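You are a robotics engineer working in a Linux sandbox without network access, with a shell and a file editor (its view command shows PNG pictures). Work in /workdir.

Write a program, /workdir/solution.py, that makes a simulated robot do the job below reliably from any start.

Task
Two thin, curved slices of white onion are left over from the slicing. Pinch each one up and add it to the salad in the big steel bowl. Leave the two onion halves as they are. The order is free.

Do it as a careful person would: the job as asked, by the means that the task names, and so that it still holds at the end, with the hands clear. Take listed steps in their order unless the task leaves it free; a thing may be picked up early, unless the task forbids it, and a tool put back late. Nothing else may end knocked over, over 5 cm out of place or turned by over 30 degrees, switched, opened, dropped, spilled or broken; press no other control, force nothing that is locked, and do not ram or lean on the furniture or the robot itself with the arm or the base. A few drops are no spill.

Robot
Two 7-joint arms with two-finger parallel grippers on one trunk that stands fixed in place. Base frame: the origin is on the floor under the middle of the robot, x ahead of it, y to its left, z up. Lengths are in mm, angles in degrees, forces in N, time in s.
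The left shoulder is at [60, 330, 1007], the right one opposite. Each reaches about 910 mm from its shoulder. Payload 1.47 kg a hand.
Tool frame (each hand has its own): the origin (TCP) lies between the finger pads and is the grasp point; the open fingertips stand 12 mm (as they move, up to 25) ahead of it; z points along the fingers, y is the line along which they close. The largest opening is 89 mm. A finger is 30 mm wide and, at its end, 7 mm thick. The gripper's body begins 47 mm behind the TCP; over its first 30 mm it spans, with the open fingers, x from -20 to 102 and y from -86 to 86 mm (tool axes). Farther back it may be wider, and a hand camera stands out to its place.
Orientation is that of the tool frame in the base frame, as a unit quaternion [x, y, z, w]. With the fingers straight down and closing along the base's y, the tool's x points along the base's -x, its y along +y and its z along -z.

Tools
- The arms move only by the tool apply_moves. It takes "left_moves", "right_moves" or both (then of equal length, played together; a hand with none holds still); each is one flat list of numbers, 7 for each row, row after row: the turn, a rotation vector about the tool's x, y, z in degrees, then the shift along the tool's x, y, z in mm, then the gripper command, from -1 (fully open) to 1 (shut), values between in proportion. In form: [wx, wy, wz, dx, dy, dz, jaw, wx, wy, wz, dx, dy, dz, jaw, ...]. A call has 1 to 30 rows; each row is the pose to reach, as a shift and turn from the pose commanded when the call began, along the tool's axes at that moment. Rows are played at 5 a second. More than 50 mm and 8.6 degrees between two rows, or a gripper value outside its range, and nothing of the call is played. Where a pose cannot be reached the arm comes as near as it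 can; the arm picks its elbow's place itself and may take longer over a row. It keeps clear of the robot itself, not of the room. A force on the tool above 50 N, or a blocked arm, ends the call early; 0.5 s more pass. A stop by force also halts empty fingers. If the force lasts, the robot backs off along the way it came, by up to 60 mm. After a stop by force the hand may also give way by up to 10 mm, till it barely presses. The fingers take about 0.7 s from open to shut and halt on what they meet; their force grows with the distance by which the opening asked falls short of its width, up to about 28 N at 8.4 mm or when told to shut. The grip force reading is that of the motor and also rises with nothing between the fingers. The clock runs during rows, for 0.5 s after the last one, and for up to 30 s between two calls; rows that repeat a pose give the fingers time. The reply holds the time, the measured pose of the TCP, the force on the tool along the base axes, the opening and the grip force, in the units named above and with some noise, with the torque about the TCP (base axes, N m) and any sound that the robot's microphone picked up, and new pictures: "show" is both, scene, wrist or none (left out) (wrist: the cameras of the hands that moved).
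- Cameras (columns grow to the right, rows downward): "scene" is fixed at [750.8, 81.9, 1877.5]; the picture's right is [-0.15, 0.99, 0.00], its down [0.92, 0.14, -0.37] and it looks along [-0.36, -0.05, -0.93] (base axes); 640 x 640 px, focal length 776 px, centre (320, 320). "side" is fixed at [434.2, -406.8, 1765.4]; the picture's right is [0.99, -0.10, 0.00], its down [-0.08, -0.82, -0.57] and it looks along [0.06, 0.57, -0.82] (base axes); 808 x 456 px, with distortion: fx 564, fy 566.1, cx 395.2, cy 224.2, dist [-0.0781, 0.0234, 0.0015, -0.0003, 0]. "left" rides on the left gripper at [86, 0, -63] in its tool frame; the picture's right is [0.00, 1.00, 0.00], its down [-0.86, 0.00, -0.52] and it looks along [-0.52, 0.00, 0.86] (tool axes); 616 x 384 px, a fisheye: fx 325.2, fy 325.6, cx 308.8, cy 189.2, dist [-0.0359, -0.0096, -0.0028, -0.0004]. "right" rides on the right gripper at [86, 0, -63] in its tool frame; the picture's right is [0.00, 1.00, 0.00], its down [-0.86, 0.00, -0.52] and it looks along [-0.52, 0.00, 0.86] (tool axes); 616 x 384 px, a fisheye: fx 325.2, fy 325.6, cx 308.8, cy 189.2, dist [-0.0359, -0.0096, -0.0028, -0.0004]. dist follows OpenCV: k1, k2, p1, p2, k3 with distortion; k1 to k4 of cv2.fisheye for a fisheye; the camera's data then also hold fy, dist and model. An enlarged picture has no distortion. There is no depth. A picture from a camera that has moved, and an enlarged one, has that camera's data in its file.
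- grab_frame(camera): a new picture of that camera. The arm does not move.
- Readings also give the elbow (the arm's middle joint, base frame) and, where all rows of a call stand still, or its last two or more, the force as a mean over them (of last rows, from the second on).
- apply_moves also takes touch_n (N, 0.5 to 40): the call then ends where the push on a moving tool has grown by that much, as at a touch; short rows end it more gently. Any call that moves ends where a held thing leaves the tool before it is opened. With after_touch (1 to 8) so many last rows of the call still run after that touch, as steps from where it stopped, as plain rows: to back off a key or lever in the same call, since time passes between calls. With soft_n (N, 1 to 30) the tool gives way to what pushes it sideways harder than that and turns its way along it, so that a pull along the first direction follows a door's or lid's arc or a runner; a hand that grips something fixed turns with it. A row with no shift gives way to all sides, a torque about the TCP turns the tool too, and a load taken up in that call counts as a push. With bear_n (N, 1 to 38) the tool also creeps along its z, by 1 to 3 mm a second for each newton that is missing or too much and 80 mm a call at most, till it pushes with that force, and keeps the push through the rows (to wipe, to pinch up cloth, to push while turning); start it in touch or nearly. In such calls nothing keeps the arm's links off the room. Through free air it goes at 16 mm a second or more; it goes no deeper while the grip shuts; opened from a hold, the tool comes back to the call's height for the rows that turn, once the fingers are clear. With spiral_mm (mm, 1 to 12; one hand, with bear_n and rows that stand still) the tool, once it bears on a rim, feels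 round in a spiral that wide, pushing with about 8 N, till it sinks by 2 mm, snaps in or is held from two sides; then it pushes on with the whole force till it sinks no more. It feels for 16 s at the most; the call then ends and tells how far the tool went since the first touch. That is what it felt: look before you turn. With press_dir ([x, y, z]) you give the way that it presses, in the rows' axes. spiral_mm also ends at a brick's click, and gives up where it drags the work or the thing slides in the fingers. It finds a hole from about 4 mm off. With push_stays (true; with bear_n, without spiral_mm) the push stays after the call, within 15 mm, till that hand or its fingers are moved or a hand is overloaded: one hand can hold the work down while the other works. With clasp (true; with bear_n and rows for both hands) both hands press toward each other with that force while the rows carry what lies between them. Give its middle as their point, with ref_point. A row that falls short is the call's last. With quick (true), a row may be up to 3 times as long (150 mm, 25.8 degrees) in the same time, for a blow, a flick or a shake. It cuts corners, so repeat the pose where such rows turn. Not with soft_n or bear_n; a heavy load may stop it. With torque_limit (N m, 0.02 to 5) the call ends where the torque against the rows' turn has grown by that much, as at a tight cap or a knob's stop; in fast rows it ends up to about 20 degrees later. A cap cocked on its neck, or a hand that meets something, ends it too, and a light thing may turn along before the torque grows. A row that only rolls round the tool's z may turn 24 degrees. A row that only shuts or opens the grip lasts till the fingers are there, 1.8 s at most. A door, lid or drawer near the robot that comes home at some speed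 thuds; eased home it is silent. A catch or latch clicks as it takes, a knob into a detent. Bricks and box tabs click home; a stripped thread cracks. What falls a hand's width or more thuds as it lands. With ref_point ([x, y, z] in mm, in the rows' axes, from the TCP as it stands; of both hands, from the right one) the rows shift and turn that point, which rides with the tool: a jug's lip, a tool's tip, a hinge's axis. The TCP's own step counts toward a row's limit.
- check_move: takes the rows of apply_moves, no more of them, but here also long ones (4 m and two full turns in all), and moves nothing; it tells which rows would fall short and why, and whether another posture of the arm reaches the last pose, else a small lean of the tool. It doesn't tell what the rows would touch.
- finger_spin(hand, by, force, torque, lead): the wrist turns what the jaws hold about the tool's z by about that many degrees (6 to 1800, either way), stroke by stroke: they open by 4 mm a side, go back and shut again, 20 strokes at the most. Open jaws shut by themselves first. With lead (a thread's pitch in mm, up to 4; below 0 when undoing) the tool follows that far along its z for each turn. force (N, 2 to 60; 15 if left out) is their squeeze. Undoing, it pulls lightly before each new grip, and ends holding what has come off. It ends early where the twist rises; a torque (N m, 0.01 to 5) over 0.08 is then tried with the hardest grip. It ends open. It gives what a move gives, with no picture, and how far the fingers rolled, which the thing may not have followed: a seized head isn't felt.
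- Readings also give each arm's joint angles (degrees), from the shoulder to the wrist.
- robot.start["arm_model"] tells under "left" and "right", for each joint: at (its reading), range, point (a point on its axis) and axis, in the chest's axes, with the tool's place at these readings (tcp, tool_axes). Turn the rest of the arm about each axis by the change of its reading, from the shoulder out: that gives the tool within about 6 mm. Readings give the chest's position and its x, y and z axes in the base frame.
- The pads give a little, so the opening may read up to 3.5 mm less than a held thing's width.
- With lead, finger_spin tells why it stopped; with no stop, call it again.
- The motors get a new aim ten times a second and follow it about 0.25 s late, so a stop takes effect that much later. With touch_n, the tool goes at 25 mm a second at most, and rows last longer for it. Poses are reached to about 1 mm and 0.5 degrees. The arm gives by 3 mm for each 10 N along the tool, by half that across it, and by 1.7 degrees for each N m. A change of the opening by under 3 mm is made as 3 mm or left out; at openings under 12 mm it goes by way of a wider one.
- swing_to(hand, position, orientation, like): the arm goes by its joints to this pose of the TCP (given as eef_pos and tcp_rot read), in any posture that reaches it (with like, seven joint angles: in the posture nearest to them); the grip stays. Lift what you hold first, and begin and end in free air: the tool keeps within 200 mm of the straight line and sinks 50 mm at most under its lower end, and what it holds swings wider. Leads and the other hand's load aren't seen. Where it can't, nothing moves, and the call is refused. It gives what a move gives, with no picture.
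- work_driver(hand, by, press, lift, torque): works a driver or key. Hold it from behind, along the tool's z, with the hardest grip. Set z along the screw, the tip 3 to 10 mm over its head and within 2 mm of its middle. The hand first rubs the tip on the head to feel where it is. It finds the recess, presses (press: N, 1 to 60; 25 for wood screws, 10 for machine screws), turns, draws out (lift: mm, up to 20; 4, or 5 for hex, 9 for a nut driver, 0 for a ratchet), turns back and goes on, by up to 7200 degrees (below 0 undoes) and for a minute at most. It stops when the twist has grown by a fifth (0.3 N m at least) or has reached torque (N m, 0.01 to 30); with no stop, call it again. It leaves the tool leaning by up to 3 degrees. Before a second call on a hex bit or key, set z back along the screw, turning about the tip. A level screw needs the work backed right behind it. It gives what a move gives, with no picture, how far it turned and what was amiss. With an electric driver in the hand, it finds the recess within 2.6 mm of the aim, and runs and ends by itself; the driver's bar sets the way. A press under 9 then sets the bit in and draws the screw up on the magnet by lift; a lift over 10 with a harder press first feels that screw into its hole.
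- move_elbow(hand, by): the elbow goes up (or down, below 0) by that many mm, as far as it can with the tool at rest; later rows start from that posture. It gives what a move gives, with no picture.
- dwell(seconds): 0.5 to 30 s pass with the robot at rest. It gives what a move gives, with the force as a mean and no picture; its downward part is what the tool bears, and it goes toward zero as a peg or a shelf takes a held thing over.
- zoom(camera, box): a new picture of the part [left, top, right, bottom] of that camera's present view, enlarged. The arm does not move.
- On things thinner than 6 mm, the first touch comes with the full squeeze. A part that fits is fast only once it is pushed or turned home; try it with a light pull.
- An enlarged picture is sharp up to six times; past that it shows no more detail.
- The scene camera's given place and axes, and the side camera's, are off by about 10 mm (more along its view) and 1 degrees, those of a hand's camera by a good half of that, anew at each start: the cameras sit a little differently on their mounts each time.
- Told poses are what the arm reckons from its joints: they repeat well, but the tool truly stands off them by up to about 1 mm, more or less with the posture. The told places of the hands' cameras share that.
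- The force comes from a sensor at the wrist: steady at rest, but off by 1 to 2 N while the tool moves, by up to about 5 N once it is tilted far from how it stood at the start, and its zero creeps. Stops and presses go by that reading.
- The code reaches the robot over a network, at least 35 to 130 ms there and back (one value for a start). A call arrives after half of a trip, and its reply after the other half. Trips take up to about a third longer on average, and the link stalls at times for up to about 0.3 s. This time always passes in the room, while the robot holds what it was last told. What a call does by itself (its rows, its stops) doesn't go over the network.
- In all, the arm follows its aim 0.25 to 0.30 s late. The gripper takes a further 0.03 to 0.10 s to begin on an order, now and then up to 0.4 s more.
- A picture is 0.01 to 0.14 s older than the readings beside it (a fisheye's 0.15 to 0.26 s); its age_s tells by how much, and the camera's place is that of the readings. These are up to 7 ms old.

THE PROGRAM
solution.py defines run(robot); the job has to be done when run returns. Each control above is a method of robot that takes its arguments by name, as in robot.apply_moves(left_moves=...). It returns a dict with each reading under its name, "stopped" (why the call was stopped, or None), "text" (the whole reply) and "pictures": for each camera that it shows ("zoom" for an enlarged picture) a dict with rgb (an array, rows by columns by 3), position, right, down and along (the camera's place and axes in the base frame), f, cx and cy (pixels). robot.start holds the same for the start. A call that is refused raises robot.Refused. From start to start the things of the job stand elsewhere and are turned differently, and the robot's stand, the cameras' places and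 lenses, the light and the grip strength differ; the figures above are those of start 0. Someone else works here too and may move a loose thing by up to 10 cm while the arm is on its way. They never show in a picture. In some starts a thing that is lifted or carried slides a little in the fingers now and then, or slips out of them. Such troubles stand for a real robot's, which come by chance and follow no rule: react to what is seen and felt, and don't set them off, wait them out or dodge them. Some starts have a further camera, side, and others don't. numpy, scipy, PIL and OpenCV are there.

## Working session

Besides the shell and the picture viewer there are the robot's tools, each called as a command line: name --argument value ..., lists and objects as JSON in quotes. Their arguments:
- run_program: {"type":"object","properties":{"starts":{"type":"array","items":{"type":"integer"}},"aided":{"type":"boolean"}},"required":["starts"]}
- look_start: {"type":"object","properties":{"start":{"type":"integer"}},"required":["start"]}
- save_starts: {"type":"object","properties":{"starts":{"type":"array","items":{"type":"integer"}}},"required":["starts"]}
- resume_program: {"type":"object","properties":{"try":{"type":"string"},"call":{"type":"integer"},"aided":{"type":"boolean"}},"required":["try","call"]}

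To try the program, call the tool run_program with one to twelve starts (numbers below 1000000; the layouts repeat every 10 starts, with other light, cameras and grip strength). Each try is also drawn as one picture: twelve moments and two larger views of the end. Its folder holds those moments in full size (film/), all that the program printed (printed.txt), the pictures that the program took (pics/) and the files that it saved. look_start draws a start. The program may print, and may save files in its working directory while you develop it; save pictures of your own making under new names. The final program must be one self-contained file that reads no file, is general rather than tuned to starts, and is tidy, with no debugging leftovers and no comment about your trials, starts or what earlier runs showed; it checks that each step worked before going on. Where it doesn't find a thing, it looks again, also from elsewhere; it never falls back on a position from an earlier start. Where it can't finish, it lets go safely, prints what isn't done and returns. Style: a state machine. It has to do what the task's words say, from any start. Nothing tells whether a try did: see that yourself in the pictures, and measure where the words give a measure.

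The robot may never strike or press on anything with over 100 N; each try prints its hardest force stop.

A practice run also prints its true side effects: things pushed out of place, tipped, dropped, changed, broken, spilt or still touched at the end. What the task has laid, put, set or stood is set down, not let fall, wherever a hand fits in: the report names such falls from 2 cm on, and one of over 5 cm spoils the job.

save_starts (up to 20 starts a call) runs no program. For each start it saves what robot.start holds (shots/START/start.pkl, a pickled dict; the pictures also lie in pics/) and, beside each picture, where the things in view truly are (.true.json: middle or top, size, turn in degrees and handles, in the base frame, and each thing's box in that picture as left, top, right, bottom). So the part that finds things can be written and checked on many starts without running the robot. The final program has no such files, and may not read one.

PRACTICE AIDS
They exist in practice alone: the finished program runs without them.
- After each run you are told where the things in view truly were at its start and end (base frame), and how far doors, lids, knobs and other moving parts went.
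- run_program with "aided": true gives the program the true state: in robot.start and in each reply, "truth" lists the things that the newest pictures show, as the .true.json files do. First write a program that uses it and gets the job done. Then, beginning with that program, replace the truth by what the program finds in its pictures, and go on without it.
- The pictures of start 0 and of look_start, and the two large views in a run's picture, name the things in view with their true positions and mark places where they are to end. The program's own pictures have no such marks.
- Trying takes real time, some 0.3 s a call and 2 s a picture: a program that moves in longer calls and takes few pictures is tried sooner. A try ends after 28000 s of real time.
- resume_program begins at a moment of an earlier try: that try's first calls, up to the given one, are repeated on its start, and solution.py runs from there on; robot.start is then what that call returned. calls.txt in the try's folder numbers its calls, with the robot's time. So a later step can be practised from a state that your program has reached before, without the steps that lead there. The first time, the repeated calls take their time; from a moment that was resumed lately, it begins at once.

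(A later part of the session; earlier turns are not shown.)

View /workdir/v/scene_a.png

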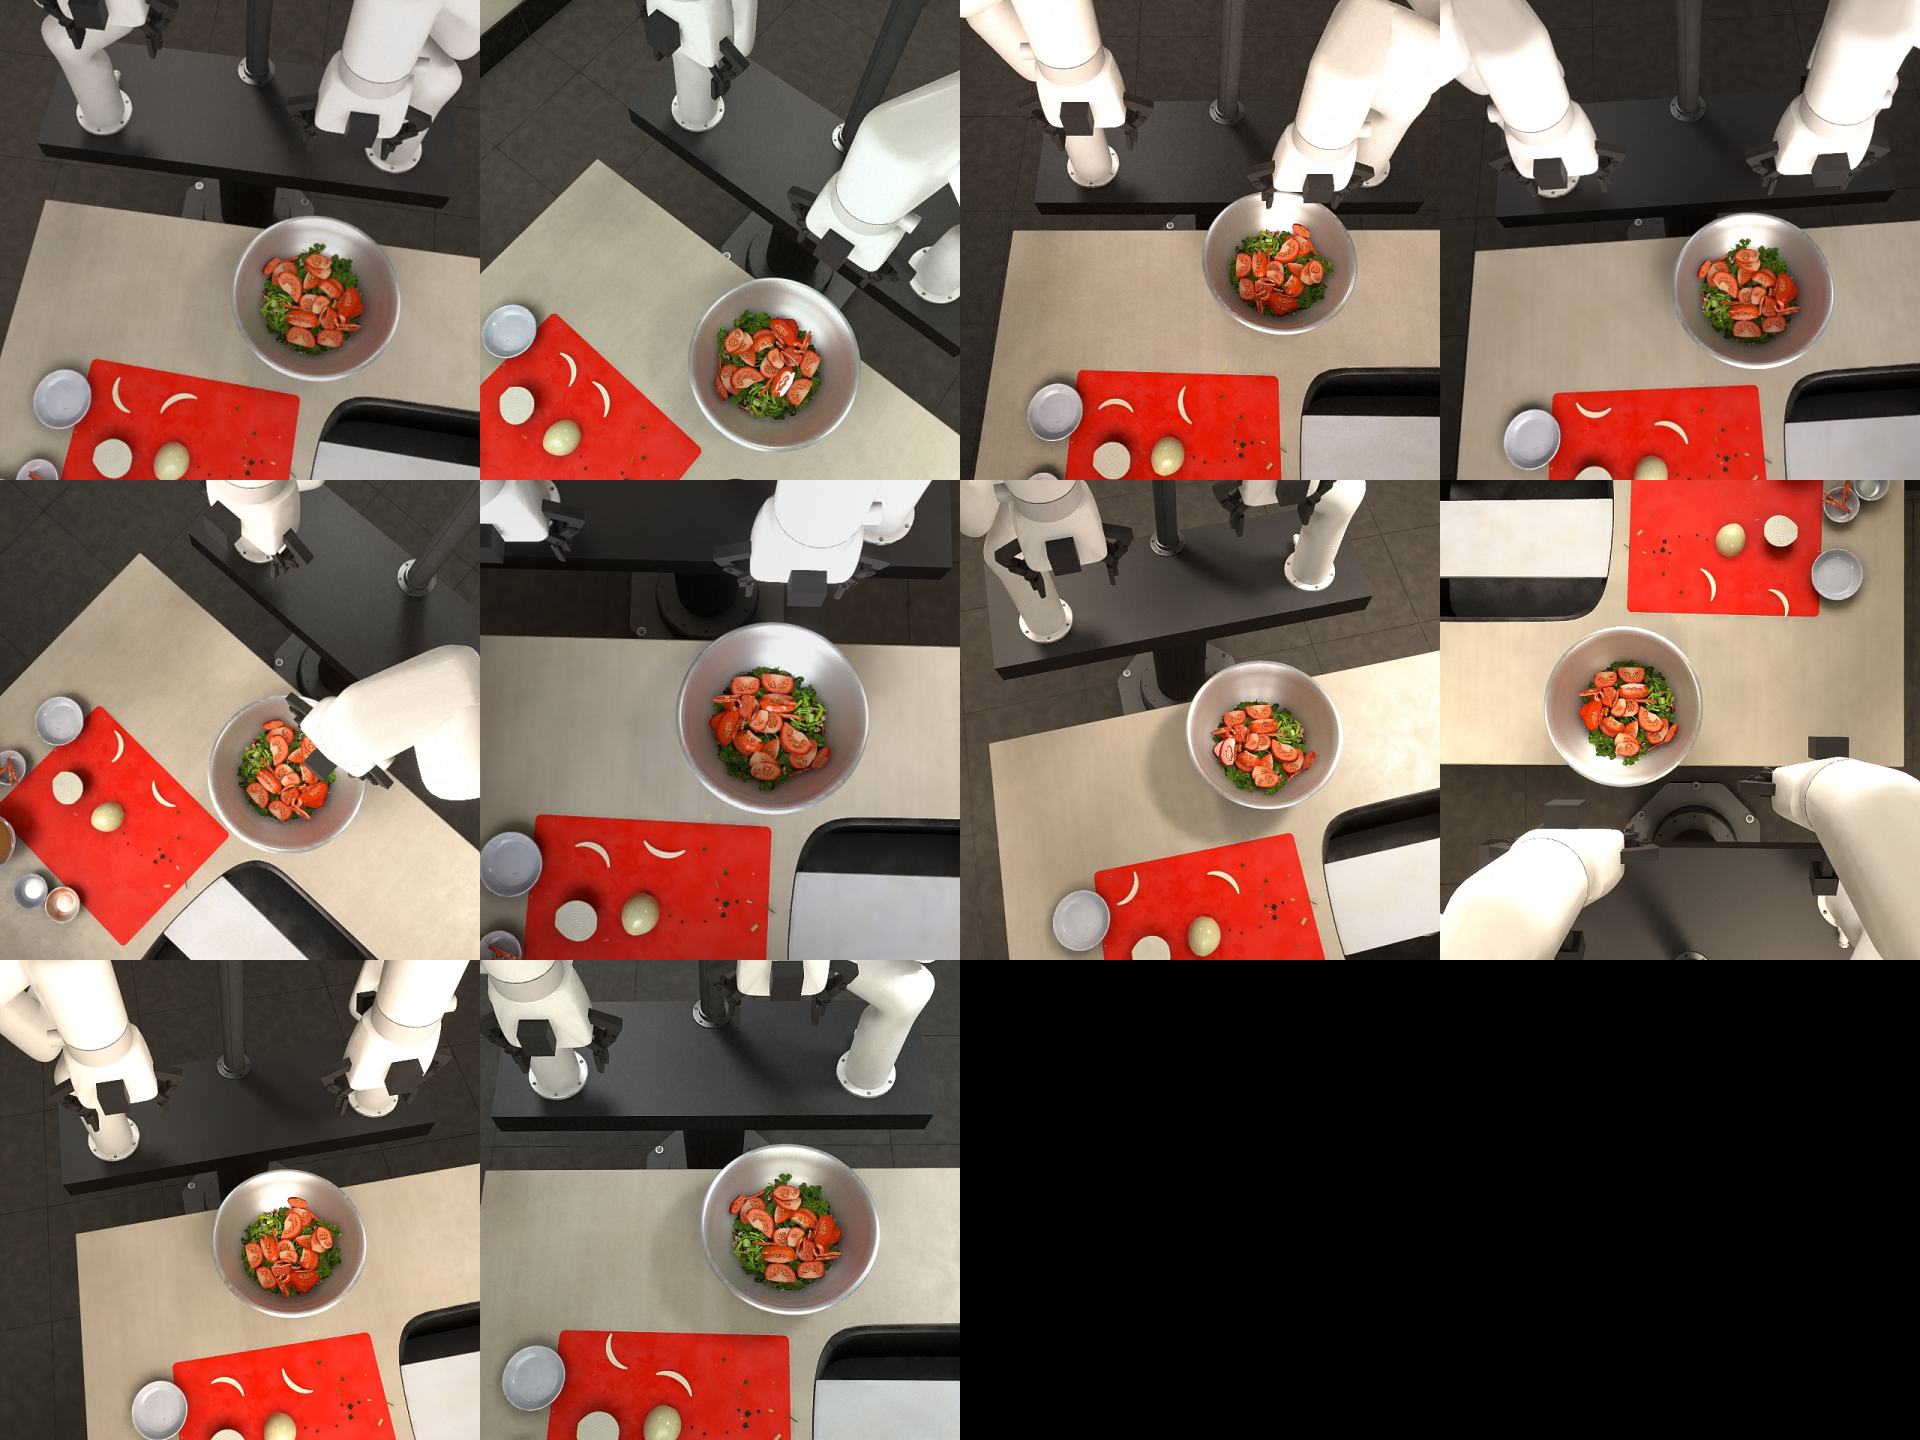

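View /workdir/v/right_a.png

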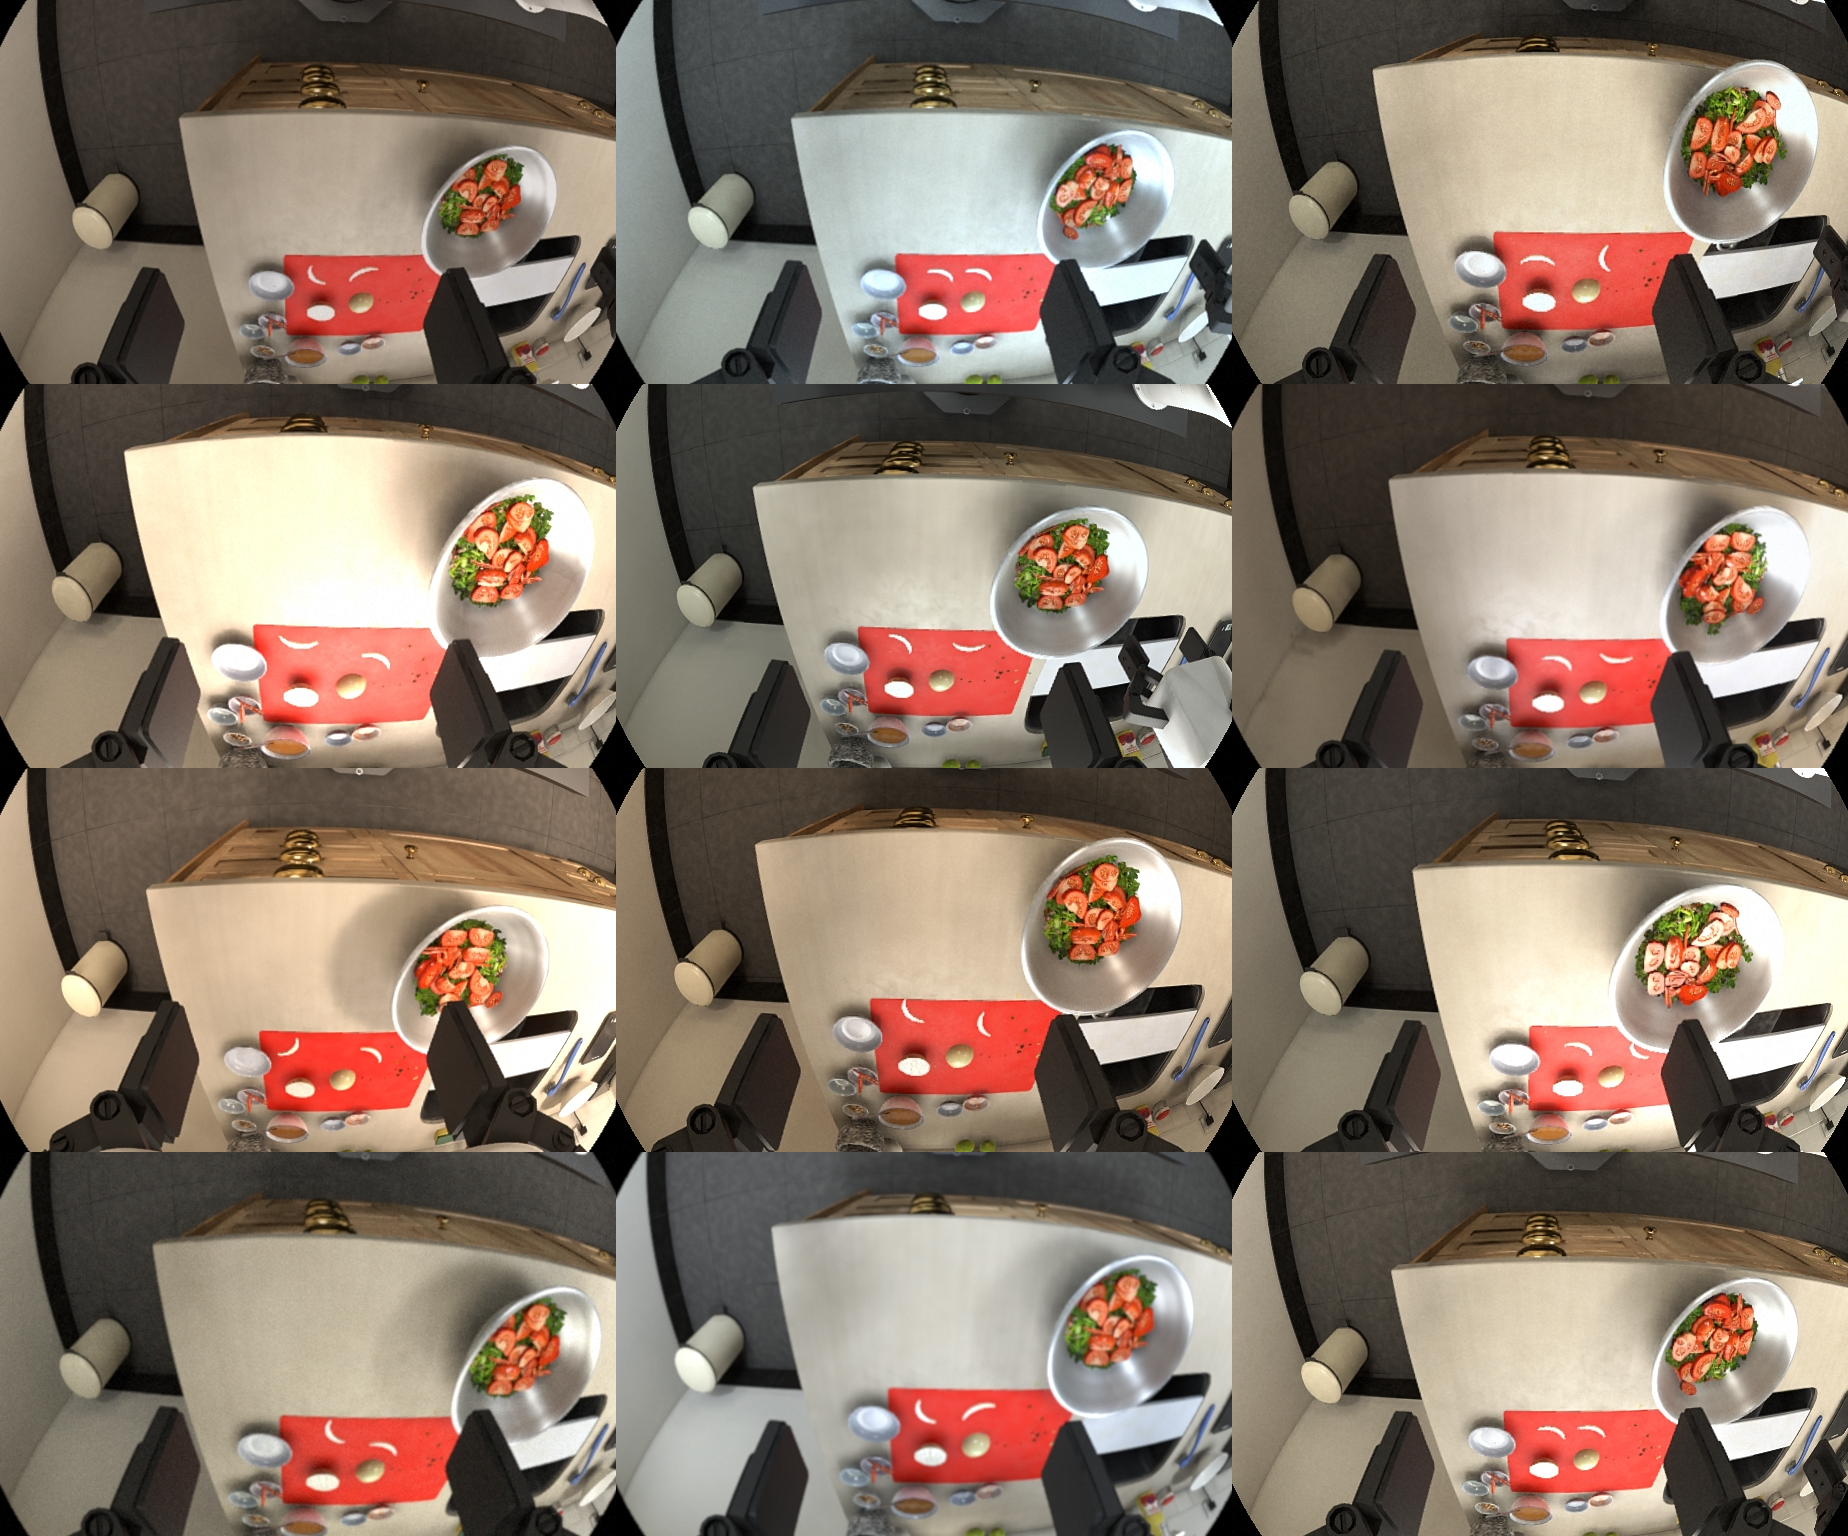

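```bash
cd /workdir; mkdir -p dev; cat > dev/base.py <<'E'
import numpy as np, cv2, pickle
from scipy.spatial.transform import Rotation as Rot

def down(yaw, lean=0.0, toward=0.0):
    R = Rot.from_euler('z', yaw, degrees=True) * Rot.from_quat([0, 1, 0, 0])
    t = np.radians(toward)
    return Rot.from_rotvec(np.radians(lean) * np.array([np.sin(t), -np.cos(t), 0])) * R

class Arm:
    def __init__(s, robot, side):
        s.robot, s.side, s.r, s.jaw = robot, side, robot.start, -1.0
    @property
    def p(s): return np.array(s.r[s.side + '_eef_pos'])
    @property
    def R(s): return Rot.from_quat(s.r[s.side + '_tcp_rot'])
    def rows(s, way, step=40, turn=8, hold=0):
        p0, R0 = s.p, s.R
        out = []; p, R = p0, R0
        for q, Q in way:
            q = np.array(q, float)
            rv = (R.inv() * Q).as_rotvec()
            n = max(1, int(np.ceil(max(np.linalg.norm(q - p) / step, np.degrees(np.linalg.norm(rv)) / turn))))
            for i in range(1, n + 1):
                Ri = R * Rot.from_rotvec(rv * i / n)
                out.append([*(R0.inv() * Ri).as_rotvec(degrees=True), *R0.inv().apply(p + (q - p) * i / n - p0), s.jaw])
            p, R = q, Q
        out += [out[-1]] * hold
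        return out
    def go(s, q, Q=None, step=40, hold=0, **kw):
        Q = s.R if Q is None else Q
        rows = s.rows([(q, Q)], step, hold=hold)
        s.r = s.robot.apply_moves(**{s.side + '_moves': [float(v) for r in rows for v in r]}, **kw)
        return s.r
    def grip(s, w, n=1, **kw):
        s.jaw = float(np.clip(1 - 2 * w / 89, -1, 1))
        s.r = s.robot.apply_moves(**{s.side + '_moves': [0, 0, 0, 0, 0, 0, s.jaw] * n}, **kw)
        return s.r
    def say(s, tag):
        r = s.r; k = s.side
        print(tag, r['time_s'], r[k + '_eef_pos'], 'F', r[k + '_force'], 'w', r[k + '_width'], 'g', r[k + '_grip_force'], 'q', r[k + '_joint angles'], 'stop', r['stopped'])
E
cat > dev/e1.py <<'E'
def run(robot):
    L, A = Arm(robot, 'left'), Arm(robot, 'right')
    print(robot.start['truth'] if not isinstance(robot.start['truth'], list) else robot.start['truth'][:3])
    r = L.go([280, 420, 1250]); print(r['text']); print(list(r.keys()))
    r = robot.zoom(camera='scene', box=[130, 440, 290, 600]); print(r['text'], {k: v for k, v in r['pictures']['zoom'].items() if k != 'rgb'}, r['pictures']['zoom']['rgb'].shape)
    for tgt, Q in [([749, -72, 905], down(0)), ([749, -72, 905], down(0, 8, 20)), ([686, -123, 905], down(90)), ([686, -123, 905], down(-90)), ([686, -123, 905], down(179))]:
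        row = [*(A.R.inv() * Q).as_rotvec(degrees=True), *A.R.inv().apply(np.array(tgt) - A.p), -1]
        r = robot.check_move(right_moves=[float(v) for v in row]); print(tgt, r['text'], list(r.keys()))
    A.go([600, -100, 1100], show='wrist'); A.say('look')
    A.go([640, -100, 1000], show='wrist'); A.say('look')
    r = robot.zoom(camera='right', box=[208, 100, 408, 300]); print(r['text'], {k: v for k, v in r['pictures']['zoom'].items() if k != 'rgb'}, r['pictures']['zoom']['rgb'].shape)
    A.go([580, -120, 930]); A.say('above counter')
    for w in (89, 60, 40, 30, 20, 12, 0):
        A.grip(w, show='wrist'); A.say(f'grip {w}')
        r = A.go([580, -120, 885], step=5, touch_n=3); A.say('touch'); 
        if w == 30: print(r['text'])
        A.r = robot.dwell(seconds=0.5); A.say('dwell')
        A.go([580, -120, 915]); A.say('up')
E
cat dev/base.py dev/e1.py > solution.py
```

```text
(no output)
```

run_program --starts '[0]' --aided true

```text
start 0: the program ran to its end; ended at 41 s after 39 calls; force stops 0; side effects: none; picture: runs/002_start0/film.png
truly, at the start (base frame, mm): slice of onion middle [686.0, -123.0, 883.0], turned 59.0 degrees; big steel salad bowl middle [490.0, 170.0, 929.0], turned -90.0 degrees; slice of onion middle [686.0, -30.0, 883.0], turned -32.0 degrees; slice of tomato middle [415.0, 174.0, 921.0], turned -80.0 degrees; slice of tomato middle [424.0, 175.0, 916.0], turned -90.0 degrees; strip of chilli middle [415.0, 124.0, 918.0], turned -78.0 degrees; slice of tomato middle [437.0, 92.0, 926.0], turned -90.0 degrees; pinch of chopped herbs middle [413.0, 160.0, 917.0], turned -88.0 degrees; slice of tomato middle [459.0, 197.0, 919.0], turned -89.0 degrees; slice of tomato middle [445.0, 169.0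, 910.0], turned -90.0 degrees; slice of tomato middle [443.0, 118.0, 914.0], turned -92.0 degrees; pinch of chopped herbs middle [423.0, 206.0, 915.0], turned -91.0 degrees; slice of tomato middle [465.0, 129.0, 917.0], turned -91.0 degrees; slice of tomato middle [456.0, 207.0, 911.0], turned -89.0 degrees; pinch of chopped herbs middle [434.0, 126.0, 903.0], turned -90.0 degrees; strip of chilli middle [477.0, 219.0, 916.0], turned -74.0 degrees
truly, at the end (base frame, mm): slice of onion middle [686.0, -123.0, 883.0], turned 59.0 degrees; big steel salad bowl middle [490.0, 170.0, 929.0], turned -90.0 degrees; slice of onion middle [686.0, -30.0, 883.0], turned -32.0 degrees; top drawer middle [589.0, -115.0, 764.0], slid to 0.0 (shut 0.0, open 475.0); pale blue saucer middle [705.0, -219.0, 891.0], turned -90.0 degrees; flake of onion skin middle [630.0, 73.0, 881.0], turned -90.0 degrees; half onion middle [784.0, -115.0, 895.0], turned -90.0 degrees; scrap of coriander leaf middle [678.0, 69.0, 883.0], turned -90.0 degrees; half onion middle [776.0, -24.0, 895.0], turned -90.0 degrees; crumb of minced pork middle [502.0, 88.0, 914.0], turned -87.0 degrees; strip of chilli middle [499.0, 91.0, 909.0], turned -73.0 degrees; red cutting mat middle [780.0, -14.0, 881.0], turned -92.0 degrees; pinch of chopped herbs middle [496.0, 104.0, 903.0], turned -90.0 degrees; pinch of chopped herbs middle [532.0, 112.0, 903.0], turned -90.0 degrees; slice of tomato middle [437.0, 92.0, 926.0], turned -90.0 degrees; pinch of chopped herbs middle [458.0, 107.0, 903.0], turned -90.0 degrees
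truly, parts that move: top drawer slides from 0 (shut) to 475 (open) mm: 0 at the start, 0 to 0 on the way, 0 at the end
urn about the tool's z of: [360.0, -20.0]
chest position: [0.1, -0.1, 1007.0]
chest axes: [[1.0, 0.0, 0.0], [0.0, 1.0, 0.0], [0.0, 0.0, 1.0]]
stopped in row 5 (right hand): the force on the tool changed by as much as was asked; the commanded pose now lies on the row's line, as far along as the tool got
dwell 27.0 [580.2, -119.5, 904.2] F [-0.1, 0.3, 0.2] w 30.0 g 0.0 q [31.8, 21.0, -11.2, 100.7, 4.6, 58.8, -161.1] stop None
up 27.9 [579.8, -120.9, 914.8] F [-0.1, 0.2, -0.3] w 30.0 g 0.1 q [31.6, 20.1, -11.1, 100.1, 4.4, 60.2, -161.1] stop None
grip 20 28.9 [579.8, -120.9, 914.7] F [-0.1, 0.1, -0.2] w 20.0 g 0.1 q [31.6, 20.2, -11.1, 100.0, 4.4, 60.2, -161.1] stop None
touch 30.4 [580.1, -120.0, 904.4] F [0.2, 0.1, 0.6] w 20.0 g 0.0 q [31.4, 20.9, -10.8, 100.7, 4.4, 58.8, -161.0] stop stopped in row 4 (right hand): the force on the tool changed by as much as was asked; the commanded pose now lies on the row's line, as far along as the tool got
dwell 31.5 [580.0, -120.0, 904.4] F [0.1, 0.0, 0.2] w 20.0 g 0.0 q [31.4, 20.8, -10.8, 100.8, 4.4, 58.8, -161.0] stop None
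up 32.3 [579.3, -120.0, 915.0] F [0.0, 0.0, -0.1] w 20.0 g 0.1 q [31.4, 20.1, -10.7, 100.1, 4.2, 60.2, -160.9] stop None
grip 12 33.4 [580.6, -119.7, 915.1] F [0.1, 0.2, -0.1] w 12.0 g 0.1 q [31.3, 20.3, -10.7, 99.8, 4.2, 60.3, -160.9] stop None
touch 34.9 [580.3, -119.9, 904.6] F [-0.1, 0.0, 0.4] w 12.0 g 0.1 q [31.1, 20.8, -10.4, 100.7, 4.2, 58.8, -160.9] stop stopped in row 5 (right hand): the force on the tool changed by as much as was asked; the commanded pose now lies on the row's line, as far along as the tool got
dwell 36.0 [580.3, -119.9, 904.6] F [0.0, 0.0, 0.0] w 12.0 g 0.1 q [31.1, 20.8, -10.4, 100.8, 4.2, 58.8, -160.9] stop None
up 36.9 [579.6, -121.0, 914.6] F [0.0, 0.0, -0.2] w 12.0 g 0.0 q [30.9, 20.1, -10.3, 100.1, 4.0, 60.2, -160.9] stop None
grip 0 37.9 [579.6, -121.0, 914.6] F [0.1, 0.1, -0.2] w 0.0 g 22.5 q [30.9, 20.1, -10.3, 100.1, 4.0, 60.2, -160.9] stop None
touch 39.4 [579.9, -119.7, 903.8] F [0.2, -0.1, 0.0] w 0.0 g 22.6 q [30.7, 20.9, -9.9, 100.8, 4.1, 58.7, -160.8] stop stopped in row 4 (right hand): the force on the tool changed by as much as was asked; the commanded pose now lies on the row's line, as far along as the tool got
dwell 40.5 [579.9, -119.7, 903.8] F [0.1, 0.2, -0.1] w 0.0 g 22.4 q [30.7, 20.8, -10.0, 100.8, 4.1, 58.7, -160.8] stop None
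up 41.4 [579.2, -120.4, 914.5] F [0.1, 0.0, -0.1] w 0.0 g 22.6 q [30.6, 20.0, -9.9, 100.1, 3.8, 60.2, -160.7] stop None
```

```bash
cd /workdir; ls runs/002_start0 runs/002_start0/pics; cut -c1-700 runs/002_start0/printed.txt | head -120; head -20 runs/002_start0/calls.txt | cut -c1-200
```

```text
runs/002_start0:
calls.txt
film
film.png
pics
printed.txt
solution.py

runs/002_start0/pics:
000_left.json
000_left.png
000_right.json
000_right.png
000_scene.json
000_scene.png
000_side.json
000_side.png
002_zoom.json
002_zoom.png
008_right.json
008_right.png
010_right.json
010_right.png
011_zoom.json
011_zoom.png
013_right.json
013_right.png
018_right.json
018_right.png
023_right.json
023_right.png
028_right.json
028_right.png
032_right.json
032_right.png
037_right.json
037_right.png
042_right.json
042_right.png
[{'name': 'slice of onion', 'centre': [686.0, -123.0, 883.0], 'size': [53.0, 36.0, 4.0], 'yaw': 59.0, 'tilt': 0, 'foot_top_z': [881.0, 885.0]}, {'name': 'big steel salad bowl', 'centre': [490.0, 170.0, 929.0], 'size': [278.0, 278.0, 98.0], 'yaw': -90.0, 'tilt': 0, 'foot_top_z': [880.0, 978.0]}, {'name': 'slice of onion', 'centre': [686.0, -30.0, 883.0], 'size': [57.0, 34.0, 4.0], 'yaw': -32.0, 'tilt': 0, 'foot_top_z': [881.0, 885.0]}]
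time_s: 2.0
left_eef_pos: [279.8, 420.7, 1249.4]
left_tcp_rot: [0.0, 1.0, -0.002, 0.001]
left_force: [0.1, -0.3, 0.1]
left_wrist_torque: [0.03, 0.01, 0.0]
left_width: 88.8
left_grip_force: 0.0
left_joint angles: [54.7, -47.5, -28.0, 95.5, -25.1, 125.6, -160.4]
left_elbow: [-26.9, 494.9, 1239.0]
right_eef_pos: [287.0, -142.8, 1291.5]
right_tcp_rot: [0.0, 1.0, 0.0, 0.0]
right_force: [0.0, 0.0, 0.0]
right_wrist_torque: [-0.01, 0.0, 0.0]
right_width: 88.8
right_grip_force: 0.1
right_joint angles: [44.3, -18.1, -3.1, 78.5, -1.1, 119.6, -139.2]
right_elbow: [32.1, -361.1, 1302.1]
left joints allow a turn about the tool's z of: [60.0, -360.0]
chest position: [0.1, -0.2, 1007.0]
chest axes: [[1.0, 0.0, -0.0001], [0.0, 1.0, 0.0001], [0.0001, -0.0001, 1.0]]
['stopped', 'text', 'time_s', 'left_eef_pos', 'left_tcp_rot', 'left_force', 'left_wrist_torque', 'left_width', 'left_grip_force', 'left_joint angles', 'left_elbow', 'right_eef_pos', 'right_tcp_rot', 'right_force', 'right_wrist_torque', 'right_width', 'right_grip_force', 'right_joint angles', 'right_elbow', "left joints allow a turn about the tool's z of", 'chest position', 'chest axes', 'truth', 'pictures']
4.00 times; it has an f, cx and cy of its own {'position': array([ 750.8,   81.9, 1877.5]), 'right': array([-0.1471,  0.9891,  0.    ]), 'down': array([ 0.9207,  0.1369, -0.3655]), 'along': array([-0.3615, -0.0538, -0.9308]), 'f': 3105.2, 'cx': 760.0, 'cy': -480.0, 'age_s': 0.109} (640, 640, 3)
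[749, -72, 905] right hand would fall short: row 1 (row 1: the arm is stretched; short by 46.0 mm and 0.0 degrees; no clear posture reaches the last pose from here; it does with the tool turned by [21.0, -21.0, 0.0] degrees about the base axes) ['stopped', 'text', 'right hand would fall short', 'truth', 'pictures']
[749, -72, 905] every row is in reach ['stopped', 'text', 'every row is in reach', 'truth', 'pictures']
[686, -123, 905] right hand would fall short: row 1 (row 1: joint 7 at its end (1 is at the shoulder); short by 182.0 mm and 29.0 degrees; another posture of the arm reaches the last pose) ['stopped', 'text', 'right hand would fall short', 'truth', 'pictures']
[686, -123, 905] every row is in reach ['stopped', 'text', 'every row is in reach', 'truth', 'pictures']
[686, -123, 905] right hand would fall short: row 1 (row 1: joint 7 at its end (1 is at the shoulder); short by 315.0 mm and 102.0 degrees; another posture of the arm reaches the last pose) ['stopped', 'text', 'right hand would fall short', 'truth', 'pictures']
look 5.4 [600.7, -99.6, 1100.3] F [-0.1, 0.3, 0.5] w 88.8 g 0.1 q [31.2, 26.3, -12.6, 60.4, 5.5, 93.9, -159.9] stop None
look 6.8 [639.6, -100.5, 999.4] F [0.0, 0.1, -0.1] w 88.8 g 0.0 q [30.9, 31.9, -14.0, 68.7, 7.4, 80.3, -162.4] stop None
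2.84 times; it has an f, cx and cy of its own {'position': array([ 554.1, -100.9, 1063.7]), 'right': array([-2.5e-03,  1.0e+00,  2.0e-04]), 'down': array([0.8557, 0.002 , 0.5175]), 'along': array([ 0.5175,  0.0014, -0.8557]), 'f': 922.3, 'cx': 310.5, 'cy': 272.2, 'age_s': 0.172} (616, 616, 3)
above counter 8.2 [579.5, -119.6, 930.2] F [0.0, 0.2, 0.2] w 88.8 g 0.1 q [33.8, 19.4, -13.5, 98.6, 5.0, 62.4, -161.4] stop None
grip 89 9.1 [579.6, -119.9, 930.0] F [0.0, 0.1, 0.0] w 88.8 g 0.0 q [33.8, 19.5, -13.5, 98.5, 5.0, 62.6, -161.3] stop None
touch 11.8 [580.7, -119.5, 891.7] F [0.1, 0.1, 0.4] w 88.8 g 0.1 q [33.0, 22.0, -12.5, 101.5, 5.5, 57.1, -161.7] stop stopped in row 10 (right hand): the force on the tool changed by as much as was asked; the commanded pose now lies on the row's line, as far along as the tool got
dwell 13.0 [580.7, -119.5, 891.7] F [0.0, 0.2, 0.2] w 88.8 g 0.0 q [33.0, 22.0, -12.5, 101.5, 5.5, 57.1, -161.7] stop None
up 13.8 [578.6, -120.3, 913.7] F [0.0, 0.1, -0.5] w 88.8 g 0.1 q [32.9, 20.2, -12.4, 100.2, 4.9, 60.2, -161.3] stop None
grip 60 15.1 [579.4, -120.5, 915.0] F [0.1, 0.2, 0.0] w 60.0 g 0.1 q [32.8, 20.1, -12.4, 100.1, 4.8, 60.3, -161.3] stop None
touch 16.8 [579.9, -120.4, 900.3] F [-0.1, 0.4, 0.5] w 60.0 g 0.1 q [32.5, 21.2, -12.0, 101.1, 5.0, 58.3, -161.4] stop stopped in row 5 (right hand): the force on the tool changed by as much as was asked; the commanded pose now lies on the row's line, as far along as the tool got
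dwell 17.9 [579.9, -120.5, 900.3] F [-0.3, 0.3, 0.0] w 60.0 g 0.2 q [32.5, 21.1, -12.0, 101.2, 5.0, 58.2, -161.4] stop None
up 18.7 [580.0, -119.4, 914.8] F [-0.1, 0.1, -0.3] w 60.0 g 0.1 q [32.4, 20.3, -11.9, 99.8, 4.7, 60.3, -161.1] stop None
grip 40 19.8 [580.3, -119.4, 915.0] F [0.0, 0.1, -0.3] w 40.0 g 0.1 q [32.4, 20.3, -11.9, 99.8, 4.7, 60.3, -161.1] stop None
touch 21.3 [579.5, -119.5, 903.5] F [0.3, 0.0, 0.4] w 40.0 g 0.0 q [32.1, 20.9, -11.5, 100.9, 4.8, 58.7, -161.2] stop stopped in row 5 (right hand): the force on the tool changed by as much as was asked; the commanded pose now lies on the row's line, as far along as the tool got
dwell 22.4 [579.4, -119.6, 903.5] F [0.0, -0.1, -0.1] w 40.0 g 0.1 q [32.2, 20.9, -11.5, 100.9, 4.7, 58.6, -161.2] stop None
up 23.3 [580.5, -120.7, 915.0] F [-0.1, 0.0, -0.1] w 40.0 g 0.0 q [31.9, 20.3, -11.5, 99.9, 4.5, 60.3, -161.2] stop None
grip 30 24.4 [580.6, -120.5, 915.1] F [-0.1, 0.0, -0.1] w 30.0 g 0.0 q [32.0, 20.3, -11.5, 99.8, 4.5, 60.3, -161.2] stop None
touch 25.9 [580.2, -119.5, 904.1] F [-0.1, 0.2, 0.6] w 30.0 g 0.2 q [31.8, 21.0, -11.1, 100.6, 4.6, 58.8, -161.1] stop stopped in row 5 (right hand): the force on the tool changed by as much as was asked; the commanded pose now lies on the row's line, as far along as the tool got
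time_s: 25.9
left_eef_pos: [279.6, 420.0, 1249.6]
left_tcp_rot: [0.0, 1.0, 0.0, 0.001]
left_force: [-0.1, 0.2, 0.1]
left_wrist_torque: [-0.01, -0.02, -0.01]
left_width: 88.8
left_grip_force: 0.0
left_joint angles: [54.6, -47.4, -27.9, 95.4, -25.1, 125.6, -160.3]
left_elbow: [-27.0, 493.9, 1240.0]
right_eef_pos: [580.2, -119.5, 904.1]
right_tcp_rot: [-0.001, 1.0, 0.0, 0.0]
right_force: [-0.1, 0.2, 0.6]
right_wrist_torque: [-0.05, 0.03, -0.01]
right_width: 30.0
right_grip_force: 0.2
right_joint angles: [31.8, 21.0, -11.1, 100.6, 4.6, 58.8, -161.1]
right_elbow: [195.0, -257.8, 1262.1]
right joints allow a turn about the tool's z of: [360.0, -20.0]
chest position: [0.1, -0.1, 1007.0]
chest axes: [[1.0, 0.0, 0.0], [0.0, 1.0, 0.0], [0.0, 0.0, 1.0]]
stopped in row 5 (right hand): the force on the tool changed by as much as was asked; the commanded pose now lies on the row's line, as far along as the tool got
dwell 27.0 [580.2, -119.5, 904.2] F [-0.1, 0.3, 0.2] w 30.0 g 0.0 q [31.8, 21.0, -11.2, 100.7, 4.6, 58.8, -161.1] stop None
up 27.9 [579.8, -120.9, 914.8] F [-0.1, 0.2, -0.3] w 30.0 g 0.1 q [31.6, 20.1, -11.1, 100.1, 4.4, 60.2, -161.1] stop None
grip 20 28.9 [579.8, -120.9, 914.7] F [-0.1, 0.1, -0.2] w 20.0 g 0.1 q [31.6, 20.2, -11.1, 100.0, 4.4, 60.2, -161.1] stop None
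touch 30.4 [580.1, -120.0, 904.4] F [0.2, 0.1, 0.6] w 20.0 g 0.0 q [31.4, 20.9, -10.8, 100.7, 4.4, 58.8, -161.0] stop stopped in row 4 (right hand): the force on the tool changed by as much as was asked; the commanded pose now lies on the row's line, as far along as the tool got
dwell 31.5 [580.0, -120.0, 904.4] F [0.1, 0.0, 0.2] w 20.0 g 0.0 q [31.4, 20.8, -10.8, 100.8, 4.4, 58.8, -161.0] stop None
up 32.3 [579.3, -120.0, 915.0] F [0.0, 0.0, -0.1] w 20.0 g 0.1 q [31.4, 20.1, -10.7, 100.1, 4.2, 60.2, -160.9] stop None
grip 12 33.4 [580.6, -119.7, 915.1] F [0.1, 0.2, -0.1] w 12.0 g 0.1 q [31.3, 20.3, -10.7, 99.8, 4.2, 60.3, -160.9] stop None
touch 34.9 [580.3, -119.9, 904.6] F [-0.1, 0.0, 0.4] w 12.0 g 0.1 q [31.1, 20.8, -10.4, 100.7, 4.2, 58.8, -160.9] stop stopped in row 5 (right hand): the force on the tool changed by as much as was asked; the commanded pose now lies on the row's line, as far along as the tool got
dwell 36.0 [580.3, -119.9, 904.6] F [0.0, 0.0, 0.0] w 12.0 g 0.1 q [31.1, 20.8, -10.4, 100.8, 4.2, 58.8, -160.9] stop None
up 36.9 [579.6, -121.0, 914.6] F [0.0, 0.0, -0.2] w 12.0 g 0.0 q [30.9, 20.1, -10.3, 100.1, 4.0, 60.2, -160.9] stop None
grip 0 37.9 [579.6, -121.0, 914.6] F [0.1, 0.1, -0.2] w 0.0 g 22.5 q [30.9, 20.1, -10.3, 100.1, 4.0, 60.2, -160.9] stop None
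touch 39.4 [579.9, -119.7, 903.8] F [0.2, -0.1, 0.0] w 0.0 g 22.6 q [30.7, 20.9, -9.9, 100.8, 4.1, 58.7, -160.8] stop stopped in row 4 (right hand): the force on the tool changed by as much as was asked; the commanded pose now lies on the row's line, as far along as the tool got
dwell 40.5 [579.9, -119.7, 903.8] F [0.1, 0.2, -0.1] w 0.0 g 22.4 q [30.7, 20.8, -10.0, 100.8, 4.1, 58.7, -160.8] stop None
up 41.4 [579.2, -120.4, 914.5] F [0.1, 0.0, -0.1] w 0.0 g 22.6 q [30.6, 20.0, -9.9, 100.1, 3.8, 60.2, -160.7] stop None
1 2.0 s apply_moves
2 2.2 s zoom
3 2.3 s check_move
4 2.4 s check_move
5 2.5 s check_move
6 2.6 s check_move
7 2.8 s check_move
8 5.4 s apply_moves
9 6.8 s apply_moves
10 6.9 s zoom
11 8.2 s apply_moves
12 9.1 s apply_moves
13 11.8 s apply_moves
14 13.0 s dwell
15 13.8 s apply_moves
16 15.1 s apply_moves
17 16.8 s apply_moves
18 17.9 s dwell
19 18.7 s apply_moves
20 19.8 s apply_moves
```

View /workdir/runs/002_start0/film.png

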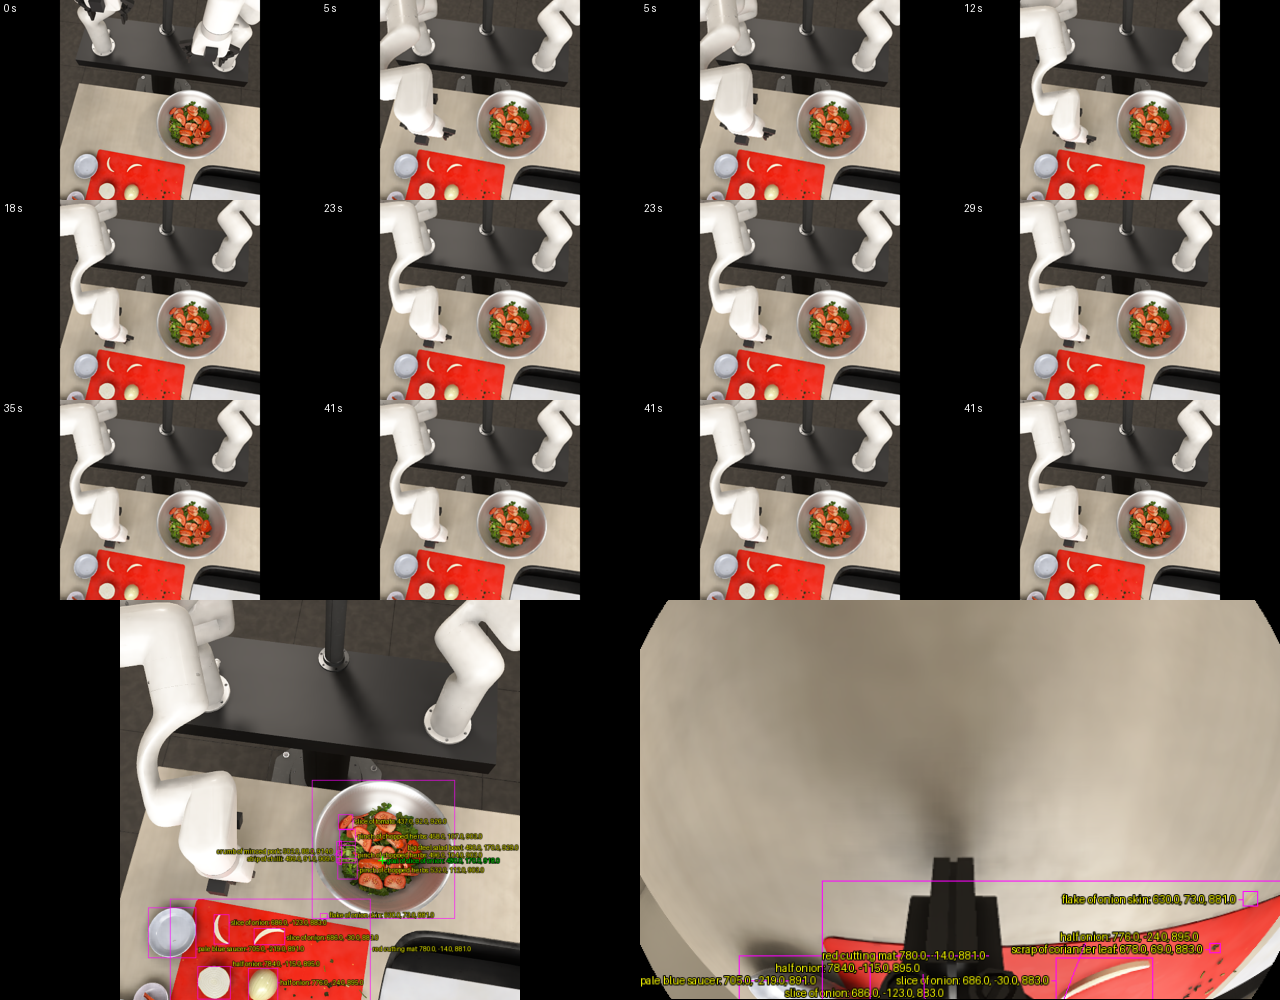

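```bash
cd /workdir; python3 - <<'E'
import cv2,numpy as np
d='runs/002_start0/pics/'
a=cv2.imread(d+'002_zoom.png'); b=cv2.resize(cv2.imread(d+'011_zoom.png'),(640,640))
c=np.vstack([cv2.imread(d+'008_right.png'),cv2.imread(d+'010_right.png')]); c=cv2.resize(c,(513,640))
cv2.imwrite('v/a.png',np.hstack([a,b,c]))
ims=[cv2.imread(d+f'{i:03d}_right.png') for i in (13,18,23,28,32,42)]
cv2.imwrite('v/b.png',np.vstack([np.hstack(ims[:3]),np.hstack(ims[3:])]))
E
```

```text
(no output)
```

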